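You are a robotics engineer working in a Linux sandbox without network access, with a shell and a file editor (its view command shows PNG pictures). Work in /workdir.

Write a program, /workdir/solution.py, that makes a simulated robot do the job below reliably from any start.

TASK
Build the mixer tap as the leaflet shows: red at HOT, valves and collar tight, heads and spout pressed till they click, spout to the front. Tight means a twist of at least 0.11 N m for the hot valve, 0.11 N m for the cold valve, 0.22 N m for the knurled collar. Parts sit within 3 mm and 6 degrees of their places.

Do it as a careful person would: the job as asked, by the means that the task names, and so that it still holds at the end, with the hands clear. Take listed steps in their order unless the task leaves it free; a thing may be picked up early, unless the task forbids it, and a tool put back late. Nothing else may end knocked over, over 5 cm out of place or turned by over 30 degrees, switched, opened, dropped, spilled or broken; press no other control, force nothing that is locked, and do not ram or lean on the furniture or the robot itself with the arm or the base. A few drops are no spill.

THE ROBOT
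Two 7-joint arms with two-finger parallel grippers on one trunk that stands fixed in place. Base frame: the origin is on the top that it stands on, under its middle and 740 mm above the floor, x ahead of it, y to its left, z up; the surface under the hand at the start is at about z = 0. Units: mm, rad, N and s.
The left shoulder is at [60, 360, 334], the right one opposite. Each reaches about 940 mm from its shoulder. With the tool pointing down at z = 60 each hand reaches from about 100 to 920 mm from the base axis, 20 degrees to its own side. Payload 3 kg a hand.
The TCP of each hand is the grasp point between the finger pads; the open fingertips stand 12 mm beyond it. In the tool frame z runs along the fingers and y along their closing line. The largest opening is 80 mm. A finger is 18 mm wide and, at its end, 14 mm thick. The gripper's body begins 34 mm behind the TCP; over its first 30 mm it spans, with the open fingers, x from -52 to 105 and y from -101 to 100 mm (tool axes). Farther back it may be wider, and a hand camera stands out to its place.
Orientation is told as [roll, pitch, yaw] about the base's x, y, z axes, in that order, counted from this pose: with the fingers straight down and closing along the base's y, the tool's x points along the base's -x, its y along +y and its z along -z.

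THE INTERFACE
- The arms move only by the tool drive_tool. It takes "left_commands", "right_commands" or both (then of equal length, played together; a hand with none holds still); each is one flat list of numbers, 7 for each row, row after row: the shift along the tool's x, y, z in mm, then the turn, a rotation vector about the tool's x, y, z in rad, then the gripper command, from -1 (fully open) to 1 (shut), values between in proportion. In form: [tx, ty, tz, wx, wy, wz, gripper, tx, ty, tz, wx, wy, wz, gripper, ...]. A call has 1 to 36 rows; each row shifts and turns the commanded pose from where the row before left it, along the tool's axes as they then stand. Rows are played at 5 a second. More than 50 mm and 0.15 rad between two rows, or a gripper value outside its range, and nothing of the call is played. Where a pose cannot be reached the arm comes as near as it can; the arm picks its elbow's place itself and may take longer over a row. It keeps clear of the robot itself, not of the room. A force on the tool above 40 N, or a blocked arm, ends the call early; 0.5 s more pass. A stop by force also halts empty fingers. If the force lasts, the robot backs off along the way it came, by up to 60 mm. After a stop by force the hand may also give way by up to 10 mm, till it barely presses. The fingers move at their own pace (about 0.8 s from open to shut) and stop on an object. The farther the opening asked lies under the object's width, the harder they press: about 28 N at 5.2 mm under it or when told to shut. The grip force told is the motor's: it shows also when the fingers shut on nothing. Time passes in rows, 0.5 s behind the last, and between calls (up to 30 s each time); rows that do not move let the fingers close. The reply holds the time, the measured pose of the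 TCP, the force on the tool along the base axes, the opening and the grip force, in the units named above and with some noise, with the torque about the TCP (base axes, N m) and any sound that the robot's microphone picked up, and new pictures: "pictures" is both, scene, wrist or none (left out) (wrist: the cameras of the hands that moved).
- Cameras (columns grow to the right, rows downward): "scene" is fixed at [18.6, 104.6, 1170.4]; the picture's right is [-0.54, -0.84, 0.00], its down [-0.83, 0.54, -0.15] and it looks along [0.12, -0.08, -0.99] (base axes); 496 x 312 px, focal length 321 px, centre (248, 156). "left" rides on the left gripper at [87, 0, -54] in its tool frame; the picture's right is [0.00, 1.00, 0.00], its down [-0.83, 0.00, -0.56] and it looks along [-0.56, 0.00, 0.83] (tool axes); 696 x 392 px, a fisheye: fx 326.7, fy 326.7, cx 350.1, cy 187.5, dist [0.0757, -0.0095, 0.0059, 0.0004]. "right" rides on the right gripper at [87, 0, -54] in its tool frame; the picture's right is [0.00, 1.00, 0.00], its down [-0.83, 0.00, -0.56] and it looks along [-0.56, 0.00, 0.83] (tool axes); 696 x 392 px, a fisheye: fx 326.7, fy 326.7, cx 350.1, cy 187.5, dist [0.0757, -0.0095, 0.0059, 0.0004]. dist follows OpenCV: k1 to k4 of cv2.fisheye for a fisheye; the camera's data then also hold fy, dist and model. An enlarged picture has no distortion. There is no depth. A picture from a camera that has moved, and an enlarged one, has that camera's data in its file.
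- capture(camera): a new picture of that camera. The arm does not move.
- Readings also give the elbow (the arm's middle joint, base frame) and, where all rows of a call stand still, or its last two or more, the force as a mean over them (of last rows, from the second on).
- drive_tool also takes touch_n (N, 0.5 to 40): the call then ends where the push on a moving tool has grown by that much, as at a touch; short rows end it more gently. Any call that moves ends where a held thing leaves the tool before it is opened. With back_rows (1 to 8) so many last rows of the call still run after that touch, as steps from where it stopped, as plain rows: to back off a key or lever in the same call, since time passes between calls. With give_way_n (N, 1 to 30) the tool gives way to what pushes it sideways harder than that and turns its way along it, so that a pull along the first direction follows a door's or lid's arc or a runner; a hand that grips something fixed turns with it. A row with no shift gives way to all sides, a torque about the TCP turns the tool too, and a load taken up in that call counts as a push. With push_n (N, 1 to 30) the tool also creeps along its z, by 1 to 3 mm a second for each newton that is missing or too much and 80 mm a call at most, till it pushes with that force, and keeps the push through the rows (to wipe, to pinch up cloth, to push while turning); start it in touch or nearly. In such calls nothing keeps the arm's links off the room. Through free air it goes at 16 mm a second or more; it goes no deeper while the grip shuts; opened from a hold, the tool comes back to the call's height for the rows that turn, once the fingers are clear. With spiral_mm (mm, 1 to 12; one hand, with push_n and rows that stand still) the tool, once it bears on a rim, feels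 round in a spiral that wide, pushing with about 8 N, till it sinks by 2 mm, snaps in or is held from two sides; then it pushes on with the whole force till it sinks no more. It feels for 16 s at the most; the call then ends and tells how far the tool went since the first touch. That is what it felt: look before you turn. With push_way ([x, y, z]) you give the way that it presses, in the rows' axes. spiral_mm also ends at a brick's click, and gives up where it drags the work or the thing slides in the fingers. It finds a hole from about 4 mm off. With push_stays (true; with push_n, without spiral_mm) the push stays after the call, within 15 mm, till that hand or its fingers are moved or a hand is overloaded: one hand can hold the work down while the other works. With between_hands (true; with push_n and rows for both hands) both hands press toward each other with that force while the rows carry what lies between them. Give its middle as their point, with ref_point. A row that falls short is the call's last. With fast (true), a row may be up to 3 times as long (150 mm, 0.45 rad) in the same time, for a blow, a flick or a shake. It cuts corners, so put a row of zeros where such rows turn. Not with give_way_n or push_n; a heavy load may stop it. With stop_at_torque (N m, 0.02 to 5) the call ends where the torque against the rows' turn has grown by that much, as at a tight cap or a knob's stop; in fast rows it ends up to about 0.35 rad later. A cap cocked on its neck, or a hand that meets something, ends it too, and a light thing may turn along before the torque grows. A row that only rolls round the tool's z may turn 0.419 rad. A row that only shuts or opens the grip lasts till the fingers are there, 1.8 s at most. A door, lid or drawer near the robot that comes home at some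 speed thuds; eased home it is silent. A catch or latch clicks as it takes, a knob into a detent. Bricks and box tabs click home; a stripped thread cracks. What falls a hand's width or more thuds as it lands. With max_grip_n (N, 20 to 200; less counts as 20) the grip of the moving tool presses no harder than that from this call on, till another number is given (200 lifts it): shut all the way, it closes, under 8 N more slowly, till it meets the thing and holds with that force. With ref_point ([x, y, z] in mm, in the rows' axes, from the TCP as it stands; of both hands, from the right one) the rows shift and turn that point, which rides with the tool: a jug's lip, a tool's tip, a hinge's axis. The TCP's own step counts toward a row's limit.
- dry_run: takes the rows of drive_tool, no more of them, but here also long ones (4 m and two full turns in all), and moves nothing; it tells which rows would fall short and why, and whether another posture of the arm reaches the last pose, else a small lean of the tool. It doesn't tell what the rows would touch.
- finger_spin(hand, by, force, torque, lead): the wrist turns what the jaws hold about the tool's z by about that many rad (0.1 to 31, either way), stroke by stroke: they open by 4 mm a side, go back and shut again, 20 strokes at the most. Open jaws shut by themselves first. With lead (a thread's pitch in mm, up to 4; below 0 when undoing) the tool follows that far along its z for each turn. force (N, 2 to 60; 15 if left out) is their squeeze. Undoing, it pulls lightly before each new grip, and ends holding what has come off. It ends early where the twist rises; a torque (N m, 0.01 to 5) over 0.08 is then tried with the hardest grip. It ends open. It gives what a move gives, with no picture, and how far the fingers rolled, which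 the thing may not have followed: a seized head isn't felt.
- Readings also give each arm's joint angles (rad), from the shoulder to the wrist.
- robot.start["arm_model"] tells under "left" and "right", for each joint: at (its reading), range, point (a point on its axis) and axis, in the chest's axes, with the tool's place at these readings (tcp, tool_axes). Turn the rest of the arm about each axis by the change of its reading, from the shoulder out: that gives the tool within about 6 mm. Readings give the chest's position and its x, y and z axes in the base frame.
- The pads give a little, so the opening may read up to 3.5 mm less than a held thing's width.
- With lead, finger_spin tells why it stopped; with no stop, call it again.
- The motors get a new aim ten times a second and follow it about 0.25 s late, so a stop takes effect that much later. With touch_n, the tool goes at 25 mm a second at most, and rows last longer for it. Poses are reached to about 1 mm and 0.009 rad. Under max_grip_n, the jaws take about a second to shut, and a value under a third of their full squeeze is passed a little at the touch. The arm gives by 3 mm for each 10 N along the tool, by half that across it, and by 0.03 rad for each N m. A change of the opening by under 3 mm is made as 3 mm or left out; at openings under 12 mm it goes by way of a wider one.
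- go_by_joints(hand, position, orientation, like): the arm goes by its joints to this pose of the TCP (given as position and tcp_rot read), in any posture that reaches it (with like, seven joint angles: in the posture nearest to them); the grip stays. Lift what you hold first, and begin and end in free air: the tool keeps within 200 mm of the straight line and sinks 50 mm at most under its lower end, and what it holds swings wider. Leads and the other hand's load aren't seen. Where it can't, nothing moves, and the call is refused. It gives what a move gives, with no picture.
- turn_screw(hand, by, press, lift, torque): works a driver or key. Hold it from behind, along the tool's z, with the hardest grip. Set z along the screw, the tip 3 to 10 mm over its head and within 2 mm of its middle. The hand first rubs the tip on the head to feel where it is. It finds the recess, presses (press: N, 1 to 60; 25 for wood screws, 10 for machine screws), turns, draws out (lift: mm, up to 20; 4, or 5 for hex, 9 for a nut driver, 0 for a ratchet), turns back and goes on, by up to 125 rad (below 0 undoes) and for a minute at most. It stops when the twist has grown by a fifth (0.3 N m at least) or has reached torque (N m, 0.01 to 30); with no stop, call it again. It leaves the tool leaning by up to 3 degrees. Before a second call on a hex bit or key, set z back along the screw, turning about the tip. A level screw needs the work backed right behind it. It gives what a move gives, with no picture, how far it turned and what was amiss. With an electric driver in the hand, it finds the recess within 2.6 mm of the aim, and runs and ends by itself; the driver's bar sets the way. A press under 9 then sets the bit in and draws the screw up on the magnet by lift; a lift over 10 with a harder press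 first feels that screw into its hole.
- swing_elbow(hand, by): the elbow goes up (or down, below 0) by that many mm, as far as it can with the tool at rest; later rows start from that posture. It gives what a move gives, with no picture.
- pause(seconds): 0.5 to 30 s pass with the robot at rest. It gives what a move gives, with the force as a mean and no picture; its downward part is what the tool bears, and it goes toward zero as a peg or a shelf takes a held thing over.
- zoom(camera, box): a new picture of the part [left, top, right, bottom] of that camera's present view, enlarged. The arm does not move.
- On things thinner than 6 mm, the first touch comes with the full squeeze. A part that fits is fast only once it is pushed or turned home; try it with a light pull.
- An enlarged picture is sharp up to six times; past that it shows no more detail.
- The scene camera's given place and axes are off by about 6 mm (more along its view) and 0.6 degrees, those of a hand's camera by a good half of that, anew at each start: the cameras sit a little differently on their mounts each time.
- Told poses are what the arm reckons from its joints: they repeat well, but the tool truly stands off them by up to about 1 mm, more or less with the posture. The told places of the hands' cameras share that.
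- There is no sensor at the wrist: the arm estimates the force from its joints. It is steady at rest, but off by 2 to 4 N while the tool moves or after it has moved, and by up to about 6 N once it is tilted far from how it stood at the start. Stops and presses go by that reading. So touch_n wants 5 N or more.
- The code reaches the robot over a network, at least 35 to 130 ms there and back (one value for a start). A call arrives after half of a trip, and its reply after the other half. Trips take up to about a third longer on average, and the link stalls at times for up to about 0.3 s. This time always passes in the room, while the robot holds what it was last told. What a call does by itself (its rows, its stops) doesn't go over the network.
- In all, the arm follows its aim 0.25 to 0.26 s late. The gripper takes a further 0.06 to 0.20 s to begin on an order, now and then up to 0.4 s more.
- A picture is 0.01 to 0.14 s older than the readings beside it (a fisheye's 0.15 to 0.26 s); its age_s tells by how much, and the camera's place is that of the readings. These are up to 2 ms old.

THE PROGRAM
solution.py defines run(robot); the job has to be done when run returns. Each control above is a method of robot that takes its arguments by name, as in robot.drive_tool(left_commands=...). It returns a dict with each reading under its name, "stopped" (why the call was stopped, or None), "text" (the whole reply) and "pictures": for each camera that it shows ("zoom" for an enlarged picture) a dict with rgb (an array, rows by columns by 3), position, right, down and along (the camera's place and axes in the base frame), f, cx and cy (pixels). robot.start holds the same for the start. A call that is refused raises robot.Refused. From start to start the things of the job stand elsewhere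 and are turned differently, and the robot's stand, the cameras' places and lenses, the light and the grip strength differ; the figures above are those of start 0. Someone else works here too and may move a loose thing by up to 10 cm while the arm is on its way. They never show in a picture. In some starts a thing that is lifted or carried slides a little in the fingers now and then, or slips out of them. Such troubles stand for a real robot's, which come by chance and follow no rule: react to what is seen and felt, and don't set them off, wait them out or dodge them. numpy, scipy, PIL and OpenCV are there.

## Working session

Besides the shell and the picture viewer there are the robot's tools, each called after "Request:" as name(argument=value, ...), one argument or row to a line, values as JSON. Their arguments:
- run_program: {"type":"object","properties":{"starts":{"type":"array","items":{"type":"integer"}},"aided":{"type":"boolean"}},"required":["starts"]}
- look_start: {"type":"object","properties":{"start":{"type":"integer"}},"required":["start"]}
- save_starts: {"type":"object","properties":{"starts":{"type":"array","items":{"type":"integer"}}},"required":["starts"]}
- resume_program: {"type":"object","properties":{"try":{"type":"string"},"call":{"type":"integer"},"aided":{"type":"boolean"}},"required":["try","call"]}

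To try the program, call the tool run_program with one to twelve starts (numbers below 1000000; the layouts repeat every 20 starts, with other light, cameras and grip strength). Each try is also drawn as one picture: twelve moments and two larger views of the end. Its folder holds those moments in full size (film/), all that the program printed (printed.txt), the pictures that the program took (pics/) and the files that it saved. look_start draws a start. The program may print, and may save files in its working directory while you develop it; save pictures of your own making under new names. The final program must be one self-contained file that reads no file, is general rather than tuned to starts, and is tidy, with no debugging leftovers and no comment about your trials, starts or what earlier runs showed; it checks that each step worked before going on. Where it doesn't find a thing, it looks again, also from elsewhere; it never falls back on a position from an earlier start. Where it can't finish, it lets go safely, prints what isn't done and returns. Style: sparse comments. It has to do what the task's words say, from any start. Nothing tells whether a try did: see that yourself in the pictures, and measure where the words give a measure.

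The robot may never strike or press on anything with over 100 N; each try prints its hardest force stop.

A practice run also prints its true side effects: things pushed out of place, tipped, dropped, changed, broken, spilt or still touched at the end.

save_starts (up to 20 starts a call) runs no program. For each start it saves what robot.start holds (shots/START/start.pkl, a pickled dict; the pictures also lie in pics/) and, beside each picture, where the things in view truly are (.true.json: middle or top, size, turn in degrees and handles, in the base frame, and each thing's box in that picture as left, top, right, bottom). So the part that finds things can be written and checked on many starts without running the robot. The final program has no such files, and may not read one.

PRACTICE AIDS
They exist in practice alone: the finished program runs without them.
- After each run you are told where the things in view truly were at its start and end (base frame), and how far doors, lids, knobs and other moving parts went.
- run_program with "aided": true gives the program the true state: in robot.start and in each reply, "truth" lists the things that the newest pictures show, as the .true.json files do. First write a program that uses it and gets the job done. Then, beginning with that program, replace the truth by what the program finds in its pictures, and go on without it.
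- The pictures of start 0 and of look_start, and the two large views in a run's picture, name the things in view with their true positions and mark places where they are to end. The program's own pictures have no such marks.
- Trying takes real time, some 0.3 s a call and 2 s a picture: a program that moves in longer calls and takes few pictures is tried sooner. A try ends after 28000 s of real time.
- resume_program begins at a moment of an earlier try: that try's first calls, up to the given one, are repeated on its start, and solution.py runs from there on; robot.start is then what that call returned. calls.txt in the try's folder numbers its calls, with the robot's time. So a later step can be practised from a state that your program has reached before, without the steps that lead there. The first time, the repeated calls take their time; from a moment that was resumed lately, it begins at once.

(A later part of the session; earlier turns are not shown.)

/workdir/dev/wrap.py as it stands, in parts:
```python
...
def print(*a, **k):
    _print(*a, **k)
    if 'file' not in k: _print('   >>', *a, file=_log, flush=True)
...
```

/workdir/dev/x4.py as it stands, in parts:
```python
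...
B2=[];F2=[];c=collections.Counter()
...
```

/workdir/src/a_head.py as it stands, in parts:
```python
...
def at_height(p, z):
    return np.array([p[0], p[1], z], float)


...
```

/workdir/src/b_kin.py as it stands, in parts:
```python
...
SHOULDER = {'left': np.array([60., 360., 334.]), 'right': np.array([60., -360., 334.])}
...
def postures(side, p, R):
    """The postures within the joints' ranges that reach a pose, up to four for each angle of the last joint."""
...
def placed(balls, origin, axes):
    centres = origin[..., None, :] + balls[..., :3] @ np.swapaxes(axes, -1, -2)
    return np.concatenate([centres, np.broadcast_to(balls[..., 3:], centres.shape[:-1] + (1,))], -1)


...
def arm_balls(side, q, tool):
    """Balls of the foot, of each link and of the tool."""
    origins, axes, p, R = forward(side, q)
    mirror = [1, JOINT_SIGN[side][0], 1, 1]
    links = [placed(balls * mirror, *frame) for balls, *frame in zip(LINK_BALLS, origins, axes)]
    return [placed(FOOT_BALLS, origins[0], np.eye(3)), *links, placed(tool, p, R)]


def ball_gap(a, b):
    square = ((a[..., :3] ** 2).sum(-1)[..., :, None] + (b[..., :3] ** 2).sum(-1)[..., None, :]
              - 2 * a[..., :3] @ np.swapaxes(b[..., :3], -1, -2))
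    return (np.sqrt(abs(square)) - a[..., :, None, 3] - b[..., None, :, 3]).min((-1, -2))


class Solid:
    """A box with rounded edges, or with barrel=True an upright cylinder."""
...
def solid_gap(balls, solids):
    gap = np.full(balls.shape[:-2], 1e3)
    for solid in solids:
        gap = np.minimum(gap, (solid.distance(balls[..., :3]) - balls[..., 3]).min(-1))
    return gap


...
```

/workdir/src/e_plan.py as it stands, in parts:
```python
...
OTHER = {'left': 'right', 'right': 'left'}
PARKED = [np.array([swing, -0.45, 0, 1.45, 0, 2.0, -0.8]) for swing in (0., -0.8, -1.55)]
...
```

```bash
cd /workdir/dev && python x4.py
```

```text
[(('right', (3, 'the arm would meet the other a')), 129), (('right', (3, "the arm would meet the robot's")), 107), (('left', (3, "the arm would meet the robot's")), 94), (('left', (3, 'joint 4 at its end (1 is at th')), 81), (('left', (3, 'joint 2, 4 at its end (1 is at')), 35), (('right', (1, 'joint 7 at its end (1 is at th')), 18), (('right', (2, 'the arm would meet the other a')), 18), (('left', (2, "the arm would meet the robot's")), 18)]
 arm r colL [-43  -8 -51  13] 35 z 71 ang -40
 arm r colL [-11 -93 -42   9] 32 z 73 ang -4
 arm r colL [-43   8 -51  13] 36 z 81 ang -66
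 arm r colL [-43   8 -51  13] 47 z 81 ang -44
 arm r colL [-36   0 -68  22] 34 z 88 ang -43
 arm r colL [-36   0 -68  22] 43 z 98 ang -37
 arm r colL [ 93   0 -64  21] 58 z 104 ang -16
 arm r colL [   0   92 -112   16] 29 z 112 ang -31
 arm r bar [ 11  93 -42   9] 74 z 113 ang -82
 arm r colL [  0  78 -86  26] 41 z 116 ang -86
 arm r colL [  0  78 -86  26] 48 z 116 ang -81
 arm r colL [-43   8 -51  13] 82 z 121 ang -4
 arm r colL [   0   68 -125   27] 28 z 123 ang -49
 arm r colL [  0 -78 -86  26] 40 z 126 ang -27
 arm r colL [  0 -78 -86  26] 41 z 126 ang -38
 arm r colL [  0  78 -86  26] 35 z 126 ang -80
 arm r colL [-43  -8 -51  13] 61 z 131 ang -22
 arm r colL [   0  -92 -112   16] 28 z 132 ang -10
 arm r colL [-36   0 -68  22] 50 z 138 ang -24
 arm r bar [ 11  93 -42   9] 48 z 141 ang -91
 arm r colL [-11  93 -42   9] 71 z 142 ang -19
 arm r colL [-11  93 -42   9] 59 z 142 ang -37
 arm r colL [ 11 -93 -42   9] 41 z 142 ang -66
 arm r bar [ 11  93 -42   9] 69 z 143 ang -89
 arm r bar [ 11  93 -42   9] 49 z 143 ang -91
 arm r colL [   0   92 -112   16] 49 z 147 ang -23
 arm r colL [   0   68 -125   27] 41 z 149 ang -44
 arm r colL [   0    0 -137   47] 55 z 151 ang -36
 arm r colL [   0    0 -137   47] 42 z 151 ang -21
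 arm r colL [  0 -78 -86  26] 40 z 156 ang 3
 arm r colL [  0  78 -86  26] 49 z 156 ang -91
 arm r colL [  0 -78 -86  26] 46 z 156 ang -42
 arm r colL [   0  -68 -125   27] 60 z 159 ang -75
 arm r colL [   0  -68 -125   27] 44 z 159 ang -43
 arm r colL [-36   0 -68  22] 58 z 168 ang -28
 arm r colL [-36   0 -68  22] 68 z 168 ang -44
 arm r colL [   0    0 -137   47] 79 z 171 ang -34
 arm r colL [   0  -92 -112   16] 28 z 177 ang -27
 arm r colL [   0   92 -112   16] 36 z 182 ang -37
 arm r colL [ 93   0 -64  21] 48 z 184 ang -84
 arm r colL [  0  78 -86  26] 104 z 186 ang -27
 arm r colL [   0  -68 -125   27] 50 z 189 ang -47
 arm r mast [ 11  93 -42   9] 50 z 191 ang -100
 arm r colL [ 11 -93 -42   9] 34 z 192 ang -69
 arm r colL [   0   92 -112   16] 75 z 192 ang -54
 arm r colL [-11 -93 -42   9] 8 z 193 ang -21
 arm r colL [-11  93 -42   9] 23 z 193 ang -62
 arm r colL [ 11 -93 -42   9] 19 z 193 ang -50
 arm r colL [   0    0 -137   47] 101 z 201 ang -43
 arm r colL [   0   92 -112   16] 90 z 207 ang -31
 arm r colL [   0  -92 -112   16] 35 z 212 ang -19
 arm r colL [ 93   0 -64  21] -1 z 214 ang -79
 arm r colL [ 93   0 -64  21] 2 z 214 ang -66
 arm r colL [-36   0 -68  22] 109 z 218 ang -10
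 arm r colL [  0 -78 -86  26] 63 z 236 ang -5
 arm r colL [  0  78 -86  26] 74 z 236 ang -69
 arm r colL [ 93   0 -64  21] 19 z 239 ang -31
 arm r colL [   0  -92 -112   16] 62 z 257 ang -20
 arm r colL [   0  -92 -112   16] 33 z 257 ang -66
 arm r colL [   0   92 -112   16] 97 z 257 ang -27
 arm r colL [   0  -92 -112   16] 18 z 262 ang -35
 arm r colL [   0  -92 -112   16] 36 z 262 ang -9
 arm r colL [   0   92 -112   16] 74 z 262 ang -7
 arm r colL [   0  -68 -125   27] 65 z 269 ang -94
 arm r colL [   0  -68 -125   27] 74 z 269 ang -3
body l colL [ 11  93 -42   9] 35 z 61 ang -20
body l colL [ 11 -93 -42   9] 21 z 61 ang 90
body l colL [ 11 -93 -42   9] 33 z 62 ang -88
body l colL [ 11 -93 -42   9] 33 z 62 ang 9
body l colL [-11  93 -42   9] 35 z 63 ang -60
body l colL [-11 -93 -42   9] 67 z 63 ang 139
body l colL [ 11  93 -42   9] 37 z 72 ang -38
body l colL [ 11  93 -42   9] 31 z 72 ang 37
body l colL [  0 -82 -54  21] 35 z 75 ang -76
body l colL [ 11 -93 -42   9] 32 z 81 ang -20
body l colL [ 93   0 -64  21] 32 z 84 ang -4
body l colL [ 93   0 -64  21] 35 z 84 ang -45
body l colL [ 93   0 -64  21] 28 z 94 ang -9
body l colL [ 93   0 -64  21] 30 z 104 ang 9
body l colL [ 93   0 -64  21] 28 z 104 ang -86
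body l colL [  0 -78 -86  26] 32 z 106 ang -71
body l colL [  0  78 -86  26] 41 z 106 ang -71
body l colL [-36   0 -68  22] 23 z 108 ang 44
body l colL [ 93   0 -64  21] 33 z 109 ang -16
body l colL [ 93   0 -64  21] 28 z 109 ang 25
body l colL [ 11 -93 -42   9] 32 z 111 ang -84
body l colL [ 93   0 -64  21] 32 z 119 ang -81
body l colL [   0   92 -112   16] 31 z 122 ang -19
body l colL [ 93   0 -64  21] 29 z 125 ang -65
body l colL [ 93   0 -64  21] 27 z 125 ang -21
body l colL [ 93   0 -64  21] 20 z 125 ang 55
body l colL [  0  78 -86  26] 39 z 126 ang -70
body l colL [   0   92 -112   16] 28 z 127 ang -76
body l colL [   0  -92 -112   16] 33 z 132 ang -53
body l colL [   0   92 -112   16] 34 z 132 ang -60
body l colL [   0  -92 -112   16] 34 z 132 ang 84
body l colL [ 93   0 -64  21] 32 z 135 ang -67
body l colL [   0   92 -112   16] 28 z 137 ang -62
body l colL [   0   92 -112   16] 32 z 137 ang -68
body l colL [   0  -92 -112   16] 28 z 137 ang 14
body l colL [ 11  93 -42   9] 33 z 141 ang -9
body l colL [   0  -92 -112   16] 33 z 142 ang -60
body l colL [ 93   0 -64  21] 28 z 145 ang -88
body l colL [   0   92 -112   16] 31 z 147 ang 15
body l colL [   0  -92 -112   16] 20 z 147 ang 49
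body l colL [   0  -68 -125   27] 25 z 149 ang -48
body l colL [  0  78 -86  26] 166 z 156 ang 86
body l colL [ 93   0 -64  21] 13 z 175 ang -62
body l colL [   0  -92 -112   16] 56 z 177 ang -11
body l colL [ 93   0 -64  21] 44 z 189 ang 1
body l colL [ 11  93 -42   9] 44 z 191 ang -15
body l colL [ 93   0 -64  21] 18 z 255 ang 11
body r colL [-11 -93 -42   9] 37 z 62 ang -52
body r colL [ 11 -93 -42   9] 33 z 71 ang -67
body r colL [-43   8 -51  13] 33 z 71 ang -11
body r colL [-11  93 -42   9] 36 z 72 ang -43
body r colL [-11  93 -42   9] 36 z 72 ang -70
body r colL [-11 -93 -42   9] 31 z 73 ang 16
body r colL [  0 -82 -54  21] 35 z 75 ang -43
body r colL [ 11 -93 -42   9] 34 z 81 ang -79
body r colL [-11 -93 -42   9] 36 z 82 ang -26
body r colL [ 11 -93 -42   9] 34 z 83 ang -34
body r colL [ 11 -93 -42   9] 34 z 83 ang -33
body r colL [ 93   0 -64  21] 35 z 84 ang -46
body r colL [  0 -82 -54  21] 33 z 85 ang -18
body r colL [-36   0 -68  22] 32 z 88 ang -75
body r colL [-43  -8 -51  13] 37 z 91 ang -28
body r colL [-43  -8 -51  13] 36 z 101 ang -47
body r colL [  0 -78 -86  26] 39 z 106 ang -1
body r colL [  0  78 -86  26] 34 z 106 ang -50
body r colL [  0 -78 -86  26] 37 z 106 ang 0
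body r colL [ 11 -93 -42   9] 35 z 111 ang -49
body r colL [-11 -93 -42   9] 36 z 113 ang -58
body r colL [-11  93 -42   9] 33 z 113 ang -57
body r colL [  0  78 -86  26] 34 z 116 ang -45
body r colL [   0  -92 -112   16] 29 z 122 ang -54
body r colL [  0 -78 -86  26] 40 z 126 ang -48
body r colL [   0  -92 -112   16] 34 z 127 ang -83
body r colL [   0  -92 -112   16] 27 z 127 ang -44
body r colL [   0  -92 -112   16] 28 z 127 ang -24
body r colL [-43   8 -51  13] 34 z 131 ang -52
body r colL [-43  -8 -51  13] 31 z 131 ang -22
body r colL [   0  -92 -112   16] 36 z 132 ang -54
body r colL [   0  -92 -112   16] 31 z 132 ang -56
body r colL [   0  -68 -125   27] 39 z 133 ang -16
body r colL [   0  -92 -112   16] 34 z 137 ang -54
body r colL [   0  -92 -112   16] 25 z 137 ang -12
body r colL [   0  -92 -112   16] 26 z 137 ang -19
body r colL [   0   68 -125   27] 30 z 139 ang -42
body r colL [   0  -68 -125   27] 41 z 139 ang -10
body r colL [ 11 -93 -42   9] 30 z 141 ang -93
body r colL [ 11 -93 -42   9] 33 z 141 ang -49
body r colL [   0   92 -112   16] 35 z 142 ang -41
body r colL [ 11 -93 -42   9] 35 z 143 ang -34
body r colL [   0  -92 -112   16] 30 z 147 ang -52
body r colL [   0  -68 -125   27] 42 z 149 ang -40
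body r colL [   0  -92 -112   16] 32 z 152 ang -48
body r colL [   0  -92 -112   16] 35 z 152 ang -66
body r colL [   0  -92 -112   16] 33 z 152 ang -61
body r colL [ 93   0 -64  21] 31 z 159 ang -6
body r colL [   0  -92 -112   16] 32 z 177 ang -41
body r colL [   0  -92 -112   16] 31 z 182 ang -42
body r colL [   0  -92 -112   16] 35 z 182 ang -61
body r colL [ 93   0 -64  21] -2 z 189 ang -38
body r colL [ 11 -93 -42   9] 17 z 193 ang -118
```

```bash
cd /workdir/dev && cat > x5.py <<'EOF'
from x4 import *
def gap(s,q,o): return ball_gap(np.concatenate(arm_balls(s,q,H)[1:],-2),np.vstack(arm_balls(OTHER[s],o,H)[1:]))
print(gap('right',[1.05,-.14,.29,2.3,-.28,.8,1.04],PARKED[1]))
FEET=[Solid(at_height(s,0),[101,150],barrel=True) for s in SHOULDER.values()]
o=[]
for s,p,R,w in B2:
    if w==' arm' and solid_gap(placed(H,p,R),FEET)>10:
        Q=postures(s,p,R); Q=Q[(abs(Q[:,2])<0.5)&(abs(Q[:,4])<1)]
        if len(Q): g=gap(s,Q,PARKED[1]); o.append((round(np.median(g)),round(g.max())))
print(sorted(o))
EOF
python x5.py
```

```text
27.369371087798967
[(-35, -18), (-35, -17), (-31, -8), (-29, -15), (-28, -12), (-27, -7), (-27, -6), (-27, -4), (-27, -3), (-26, 3), (-24, -15), (-22, -5), (-22, -2), (-21, -7), (-19, -6), (-19, -5), (-19, -2), (-17, 4), (-16, 2), (-15, 6), (-13, 3), (-12, -3), (-12, 2), (-12, 6), (-12, 9), (-11, 7), (-11, 7), (-11, 9), (-7, -7), (-6, -6), (-6, 3), (-6, 8), (-4, -4), (-4, 1), (-3, -3), (0, 9), (1, 1), (2, 2), (2, 2), (2, 2), (4, 4), (4, 4), (5, 5), (5, 5), (5, 5), (5, 5), (5, 5), (6, 6), (6, 6), (6, 6), (6, 6), (7, 7), (7, 7), (7, 7), (7, 14), (7, 15), (8, 8), (8, 8), (8, 8), (8, 8), (9, 9), (9, 9), (9, 9), (10, 10), (10, 10), (10, 10), (11, 11), (11, 13), (12, 12), (12, 12), (13, 13), (13, 13), (13, 14), (14, 14), (15, 15), (16, 16), (17, 17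), (17, 17), (17, 17), (18, 18), (19, 19), (19, 19), (19, 19), (19, 19), (20, 20), (20, 20), (22, 22), (22, 22), (23, 23), (25, 25)]
```

View /workdir/tmp/a.png

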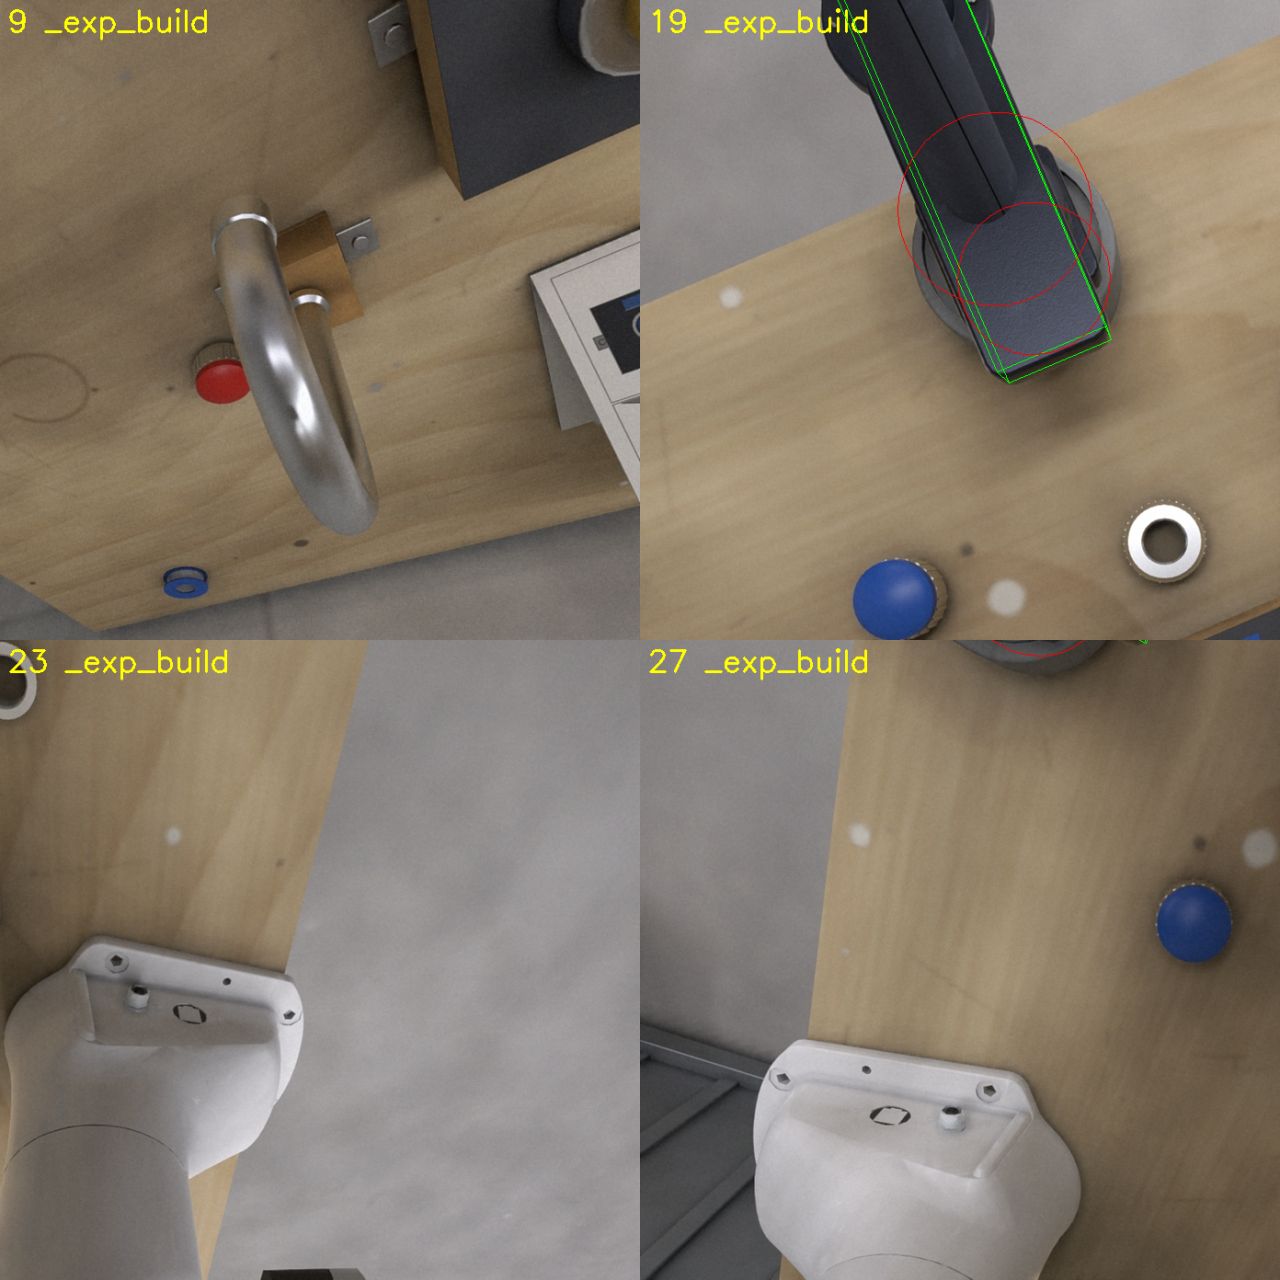

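```bash
cd /workdir && wc -l src/* && cat src/a_head.py src/b_kin.py src/c_view.py
```

```text
   48 src/a_head.py
  119 src/b_kin.py
  153 src/c_view.py
  150 src/d_arm.py
  180 src/e_plan.py
  343 src/f_parts.py
  111 src/g_survey.py
  117 src/h_bench.py
  146 src/i_handling.py
  156 src/j_job.py
 1523 total
"""Builds the mixer tap: valves, shrouds, heads, bush, collar, spout."""
from collections import namedtuple
from copy import copy

import cv2
import numpy as np
from scipy.ndimage import map_coordinates
from scipy.optimize import least_squares
from scipy.spatial.transform import Rotation

UP = np.array([0., 0., 1.])
TOOL_DOWN = np.diag([-1., 1., -1.])


def unit(v):
    return v / (np.linalg.norm(v, axis=-1, keepdims=True) + 1e-12)


def wrap(angle, middle=0., period=2 * np.pi):
    return (angle - middle + period / 2) % period - period / 2 + middle


def heading(angle):
    angle = np.asarray(angle, float)
    return np.stack([np.cos(angle), np.sin(angle), 0 * angle], -1)


def turn(axis, angle):
    angle = np.asarray(angle, float)
    i, j = (axis + 1) % 3, (axis + 2) % 3
    R = np.zeros(angle.shape + (3, 3))
    R[..., axis, axis] = 1
    R[..., i, i] = R[..., j, j] = np.cos(angle)
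    R[..., j, i] = np.sin(angle)
    R[..., i, j] = -np.sin(angle)
    return R


def rotation(vector):
    return Rotation.from_rotvec(vector).as_matrix()


def at_height(p, z):
    return np.array([p[0], p[1], z], float)


def flat_distance(a, b):
    return float(np.hypot(a[0] - b[0], a[1] - b[1]))


# ---------------------------------------------------------------- the arms' geometry

SHOULDER = {'left': np.array([60., 360., 334.]), 'right': np.array([60., -360., 334.])}
JOINT_SIGN = {'left': np.array([-1., 1, -1, 1, -1, 1, -1]), 'right': np.ones(7)}
JOINT_RANGE = np.array([[-2.862, 2.862], [-1.728, 1.728], [-2.862, 2.862], [0.6, 3.037],
                        [-2.862, 2.862], [-0.576, 3.124], [-3.648, 2.077]])
UPPER_ARM, FOREARM, WRIST_TO_TCP = np.array([82.5, 0, 316]), np.array([-82.5, 0, 384]), np.array([-88., 0, 207])
# Balls (x, y, z, radius) that cover each link, in its own axes.
FOOT_BALLS = np.array([[0, 0, -290, 75], [-80, 0, -290, 85], [0, 0, -220, 62], [0, 0, -165, 58]], float)
LINK_BALLS = [np.array(balls, float) for balls in (
    [[0, -78, 0, 57], [0, -30, 0, 60], [0, -40, -60, 58], [0, 0, -115, 60]],
    [[0, 78, 0, 57], [0, 30, 0, 60], [0, 40, 60, 58], [0, 0, 115, 60], [0, 0, 170, 58]],
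    [[0, 0, 220, 58], [35, 20, 270, 58], [82, 60, 316, 54], [82, 20, 316, 56]],
    [[0, -20, 0, 56], [0, -60, 0, 54], [-45, -20, 45, 58], [-82, 0, 95, 58]],
    [[0, 0, -225, 57], [0, 35, -175, 48], [0, 70, -125, 36], [0, 85, -70, 38], [0, 82, 0, 52], [0, 35, 0, 50]],
    [[0, -5, 0, 52], [-88, 0, -38, 48], [-88, 0, 15, 47]])]
HAND_BALLS = np.array(
    [[0, y, -54, 21] for y in range(-82, 83, 20)] + [[0, y, -86, 26] for y in (-78, -52, 52, 78)]
    + [[0, y, -86, 33] for y in (-20, 20)] + [[x, y, -42, 9] for x in (-11, 11) for y in (-93, 93)]
    + [[0, 0, -137, 47], [0, 68, -125, 27], [0, -68, -125, 27], [0, 92, -112, 16], [0, -92, -112, 16],
       [-36, 0, -68, 22], [-43, -8, -51, 13], [-43, 8, -51, 13], [58, 0, -82, 14], [93, 0, -64, 21]], float)
FINGER_BALLS = np.array([[x, 7, z, 7] for x in (-3.5, 3.5) for z in (5.5, -2)] + [[0, 15, -13, 11], [0, 20, -27, 12]])


def forward(side, q):
    """Origins and axes of the links, the TCP and the tool's axes, for any stack of postures."""
    q = np.asarray(q, float) * JOINT_SIGN[side]
    axes = [turn(2, q[..., 0])]
    for joint in range(1, 7):
        axes.append(axes[-1] @ turn(2 - joint % 2, q[..., joint]))
    elbow = SHOULDER[side] + axes[2] @ UPPER_ARM
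    wrist = elbow + axes[3] @ FOREARM
    origins = [SHOULDER[side] + 0 * elbow] * 3 + [elbow, wrist, wrist]
    return origins, axes[:6], wrist + axes[5] @ WRIST_TO_TCP, axes[6]


def postures(side, p, R):
    """The postures within the joints' ranges that reach a pose, up to four for each angle of the last joint."""
    q7 = np.linspace(*JOINT_RANGE[6], 80) * JOINT_SIGN[side][6]
    R6 = R @ turn(2, -q7)
    back = SHOULDER[side] - (p - R6 @ WRIST_TO_TCP)
    a, b = np.linalg.norm(UPPER_ARM), np.linalg.norm(FOREARM)
    found = []
    with np.errstate(invalid='ignore'):
        q4 = np.arccos(UPPER_ARM @ FOREARM / (a * b)) + np.arccos(((back ** 2).sum(1) - a * a - b * b) / (2 * a * b))
        u = -(turn(1, -q4) @ UPPER_ARM + FOREARM)
        v = np.einsum('nji,nj->ni', R6, back)
        lean = np.arcsin(-v[:, 1] / u[:, 0])
        for q5 in (lean, wrap(np.pi - lean)):
            q6 = wrap(np.arctan2(u[:, 0] * np.cos(q5), u[:, 2]) - np.arctan2(v[:, 0], v[:, 2]), 1.3)
            R3 = R6 @ turn(1, -q6) @ turn(2, -q5) @ turn(1, -q4)
            for s in (1, -1):
                found.append(np.stack([np.arctan2(s * R3[:, 1, 2], s * R3[:, 0, 2]), s * np.arccos(R3[:, 2, 2]),
                                       np.arctan2(s * R3[:, 2, 1], -s * R3[:, 2, 0]), q4, q5, q6, q7], 1))
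        q = np.vstack(found) * JOINT_SIGN[side]
        return q[joint_margin(q) > 0]


def joint_margin(q):
    return np.minimum(q - JOINT_RANGE[:, 0], JOINT_RANGE[:, 1] - q).min(-1)


def placed(balls, origin, axes):
    centres = origin[..., None, :] + balls[..., :3] @ np.swapaxes(axes, -1, -2)
    return np.concatenate([centres, np.broadcast_to(balls[..., 3:], centres.shape[:-1] + (1,))], -1)


def hand_balls(opening):
    finger = FINGER_BALLS + np.multiply.outer(opening, [[0, 0.5, 0, 0]])
    return np.concatenate([np.broadcast_to(HAND_BALLS, finger.shape[:-2] + HAND_BALLS.shape), finger, finger * [1, -1, 1, 1]], -2)


def arm_balls(side, q, tool):
    """Balls of the foot, of each link and of the tool."""
    origins, axes, p, R = forward(side, q)
    mirror = [1, JOINT_SIGN[side][0], 1, 1]
    links = [placed(balls * mirror, *frame) for balls, *frame in zip(LINK_BALLS, origins, axes)]
    return [placed(FOOT_BALLS, origins[0], np.eye(3)), *links, placed(tool, p, R)]


def ball_gap(a, b):
    square = ((a[..., :3] ** 2).sum(-1)[..., :, None] + (b[..., :3] ** 2).sum(-1)[..., None, :]
              - 2 * a[..., :3] @ np.swapaxes(b[..., :3], -1, -2))
    return (np.sqrt(abs(square)) - a[..., :, None, 3] - b[..., None, :, 3]).min((-1, -2))


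class Solid:
    """A box with rounded edges, or with barrel=True an upright cylinder."""

    def __init__(self, centre, half, axes=np.eye(3), radius=0., barrel=False):
        self.centre, self.half = np.asarray(centre, float), np.asarray(half, float)
        self.axes, self.radius, self.barrel = axes, radius, barrel
        self.extent = abs(axes) @ (self.half[[0, 0, 1]] if barrel else self.half) + radius

    def distance(self, points):
        p = abs((points - self.centre) @ self.axes)
        if self.barrel:
            p = np.stack([np.hypot(p[..., 0], p[..., 1]), p[..., 2]], -1)
        d = p - self.half
        return np.sqrt((np.maximum(d, 0) ** 2).sum(-1)) + np.minimum(d.max(-1), 0) - self.radius


def rod(a, b, radius):
    z = unit(np.subtract(b, a))
    x = unit(np.cross(z, [0.3, 0.5, 0.1]))
    return Solid(np.add(a, b) / 2, [0, 0, np.linalg.norm(np.subtract(b, a)) / 2], np.stack([x, np.cross(z, x), z], 1), radius)


def solid_gap(balls, solids):
    gap = np.full(balls.shape[:-2], 1e3)
    for solid in solids:
        gap = np.minimum(gap, (solid.distance(balls[..., :3]) - balls[..., 3]).min(-1))
    return gap


MAST = [rod([-4, 0, 108], [-175, 0, 840], 22), Solid([-20, 0, 101], [92, 24, 11]), Solid([0, 0, 45], [42, 45], barrel=True)]
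COLUMNS = [rod(at_height(shoulder, 0), shoulder, 68) for shoulder in SHOULDER.values()]


# ---------------------------------------------------------------- pictures

MOUNT = np.array([86.6, 0., -53.4])
MOUNT_AXES = turn(1, -0.5972) @ turn(2, np.pi / 2)
# Edges of the finger on the tool's +y side, y counted from its pad; the first six outline the dark pad.
FINGER_EDGES = np.array([
    [8.86, 9.45, 7.50, 9.04, 9.40, -5.60], [8.67, 8.00, -6.06, -8.69, 7.98, -6.07],
    [-8.23, 7.97, -5.93, -8.09, 0.09, -5.79], [-8.63, 0.01, -5.80, -8.52, -0.10, 0.64],
    [-9.09, -0.10, 5.49, -7.39, 0.01, 11.01], [7.76, -0.43, 10.35, 8.50, 9.00, 9.96],
    [9.17, 15.63, -6.27, 10.55, 25.21, -22.74], [-9.82, 15.13, -18.56, -8.78, 8.06, -6.28],
    [8.79, 12.27, -23.22, 0.77, 12.08, -23.34], [9.09, 14.13, 8.97, 9.01, 14.29, -5.95]]).reshape(-1, 2, 3)


class View:
    """A picture and the camera that took it."""

    def __init__(self, picture, position, axes):
        self.rgb = np.asarray(picture['rgb'], np.float32)
        self.position, self.axes = position, axes
        self.f, self.dist = picture['f'], picture.get('dist')
        self.centre = np.array([picture['cx'], picture['cy']]) - 0.5
        self.size = np.array(self.rgb.shape[1::-1])

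    def bend(self, angle):
        return 1 + sum(k * angle ** (2 * i + 2) for i, k in enumerate(self.dist))

    def project(self, points):
        p = (np.asarray(points, float) - self.position) @ self.axes
        if self.dist is None:
            return self.centre + self.f * p[..., :2] / np.maximum(p[..., 2:], 1e-3)
        r = np.linalg.norm(p[..., :2], axis=-1, keepdims=True) + 1e-9
        angle = np.arctan2(r, p[..., 2:])
        return self.centre + self.f * angle * self.bend(angle) * p[..., :2] / r

    def ray(self, pixels):
        xy = (np.asarray(pixels, float) - self.centre) / self.f
        r = np.linalg.norm(xy, axis=-1, keepdims=True) + 1e-9
        angle = np.arctan(r)
        if self.dist is not None:
            for _ in range(12):
                angle = r / self.bend(angle)
        return np.concatenate([np.sin(angle) * xy / r, np.cos(angle)], -1) @ self.axes.T

    def on_level(self, pixels, z):
        d = self.ray(pixels)
        return self.position + d * (z - self.position[2]) / np.minimum(d[..., 2:], -1e-3)

    def shows(self, pixels, border=2):
        return ((pixels >= border) & (pixels <= self.size - 1 - border)).all(-1)

    def scale(self, point):
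        d = point - self.position
        return self.f / (np.linalg.norm(d) if self.dist is not None else max(d @ self.axes[:, 2], 1.))

    def edge(self, points, tangents):
        """Pixels of edge points, and unit normals toward the right of the tangents."""
        uv = self.project(points)
        d = unit(self.project(points + 0.01 * tangents) - uv)
        return uv, np.stack([-d[:, 1], d[:, 0]], 1)

    def brightness(self):
        return np.log(self.rgb.mean(2) + 12)

    def shades(self):
        """Whiteness, and the two hues that tell the parts from wood and from each other."""
        return np.dstack([self.tint('white'), 1.5 * self.tint('blue'), self.tint('red')])

    def tint(self, colour):
        weights = {'red': [1, -2, 1], 'blue': [-1, 0, 1], 'brass': [0, 1, -1], 'white': [0, 0, 1]}[colour]
        return np.log(self.rgb + 12) @ np.float32(weights)


def sample(image, uv):
    rows = np.float32(uv).reshape(-1, uv.shape[-2], 2)
    return cv2.remap(image, rows, None, cv2.INTER_LINEAR, borderMode=cv2.BORDER_REPLICATE).reshape(uv.shape[:-1] + (-1,))


def blur(image, sigma):
    return cv2.GaussianBlur(image, (0, 0), sigma)


def rise(image, uv, step, either_way):
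    """How much an image brightens across points or, where either way counts, how much it changes."""
    change = sample(image, uv + step) - sample(image, uv - step)
    return np.where(either_way, np.linalg.norm(change, axis=-1), change[..., 0])


def best_shift(image, uv, normals, reach, step, cap, either_way=False):
    """The shift in the picture at which an outline lies on the strongest edges."""
    k = np.arange(-reach, reach + step, step)
    shifts = np.stack(np.meshgrid(k, k), -1).reshape(-1, 1, 2)
    strength = rise(blur(image, step), uv + shifts, 1.8 * step * normals, either_way)
    return shifts[np.clip(strength, -cap, cap).sum(1).argmax(), 0]


def snap(image, uv, normals, reach, either_way=False, least=0.012):
    """For each point, the strongest edge along its normal."""
    k = np.arange(-reach - 1, reach + 1.1, 0.5)
    slope = rise(image, uv + normals * k[:, None, None], normals / 2, either_way)
    i = slope.argmax(0)
    found = uv + normals * k[i, None]
    inside = ((found > 2) & (found < np.array(image.shape[1::-1]) - 3)).all(1)
    return found, inside & (slope.max(0) > least) & (i > 1) & (i < len(k) - 2)


def fit_outline(images, outline, guess, spread, reaches, either_way=False, tolerance=2.):
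    """Fits outline(x) -> [(pixels, normals) per image] to the images' edges; gives x and the share that fits."""
    images = [blur(image, 1.3) for image in images]
    x = guess = np.array(guess, float)
    for reach in reaches:
        marks = [(n, *snap(image, uv, n, reach, either_way)) for image, (uv, n) in zip(images, outline(x))]
        seen = np.concatenate([m[2] for m in marks])

        def misses(x):
            return np.concatenate([((uv - m[1]) * m[0]).sum(1) for (uv, _), m in zip(outline(x), marks)])[seen]

        x = least_squares(lambda x: np.r_[misses(x), (x - guess) / spread], x, x_scale=spread,
                          loss='cauchy', f_scale=max(1.2, reach / 4), max_nfev=20).x
    return x, float((abs(misses(x)) < tolerance).sum() / len(seen))


def find_outline(image, outline, guess, spread, px, search, either_way=False):
    """Like fit_outline for one image with px pixels to the mm, from up to `search` mm off."""
    uv, normals = outline(np.array(guess, float))
    uv = uv + best_shift(image, uv, normals, search * px, max(1., 0.45 * px), 0.5, either_way)
    rough = least_squares(lambda x: np.r_[(outline(x)[0] - uv).ravel() / px, (x - guess) / spread], guess, x_scale=spread).x
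    return fit_outline([image], lambda x: [outline(x)], rough, spread,
                       (max(4., 1.1 * px), max(3., 0.6 * px), max(2.5, 0.35 * px)), either_way, max(1.2, 0.2 * px))


def fit_mount(pictures, opening):
    """The hand camera's true place and axes in the tool frame, from enlarged pictures of both fingers."""
    along = FINGER_EDGES[:, 1] - FINGER_EDGES[:, 0]
    points = (FINGER_EDGES[:, :1] + along[:, None] * np.linspace(0.1, 0.9, 10)[:, None]).reshape(-1, 3)
    points[:, 1] += opening / 2
    tangents = np.repeat(along, 10, 0)
    pad = np.arange(len(points)) < 60
    views = [View(picture, MOUNT, MOUNT_AXES) for picture in pictures]
    images = [view.brightness() for view in views]

    def outline(x):
        for view in views:
            view.position, view.axes = MOUNT + x[:3], rotation(x[3:]) @ MOUNT_AXES
        return [view.edge(points * [1, s, 1], -s * tangents * [1, s, 1]) for view, s in zip(views, (-1, 1))]

    rough = np.vstack([uv[pad] + best_shift(image, uv[pad], n[pad], 160, 4., 0.7)
                       for image, (uv, n) in zip(images, outline(np.zeros(6)))])
    shift = least_squares(lambda x: (np.vstack([uv[pad] for uv, _ in outline(np.r_[x, 0, 0, 0])]) - rough).ravel(),
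                          np.zeros(3)).x
    x, share = fit_outline(images, outline, np.r_[shift, 0, 0, 0], [2, 2, 2, .005, .005, .005], (16, 10, 6, 4), ~pad)
    return MOUNT + x[:3], rotation(x[3:]) @ MOUNT_AXES, share
```

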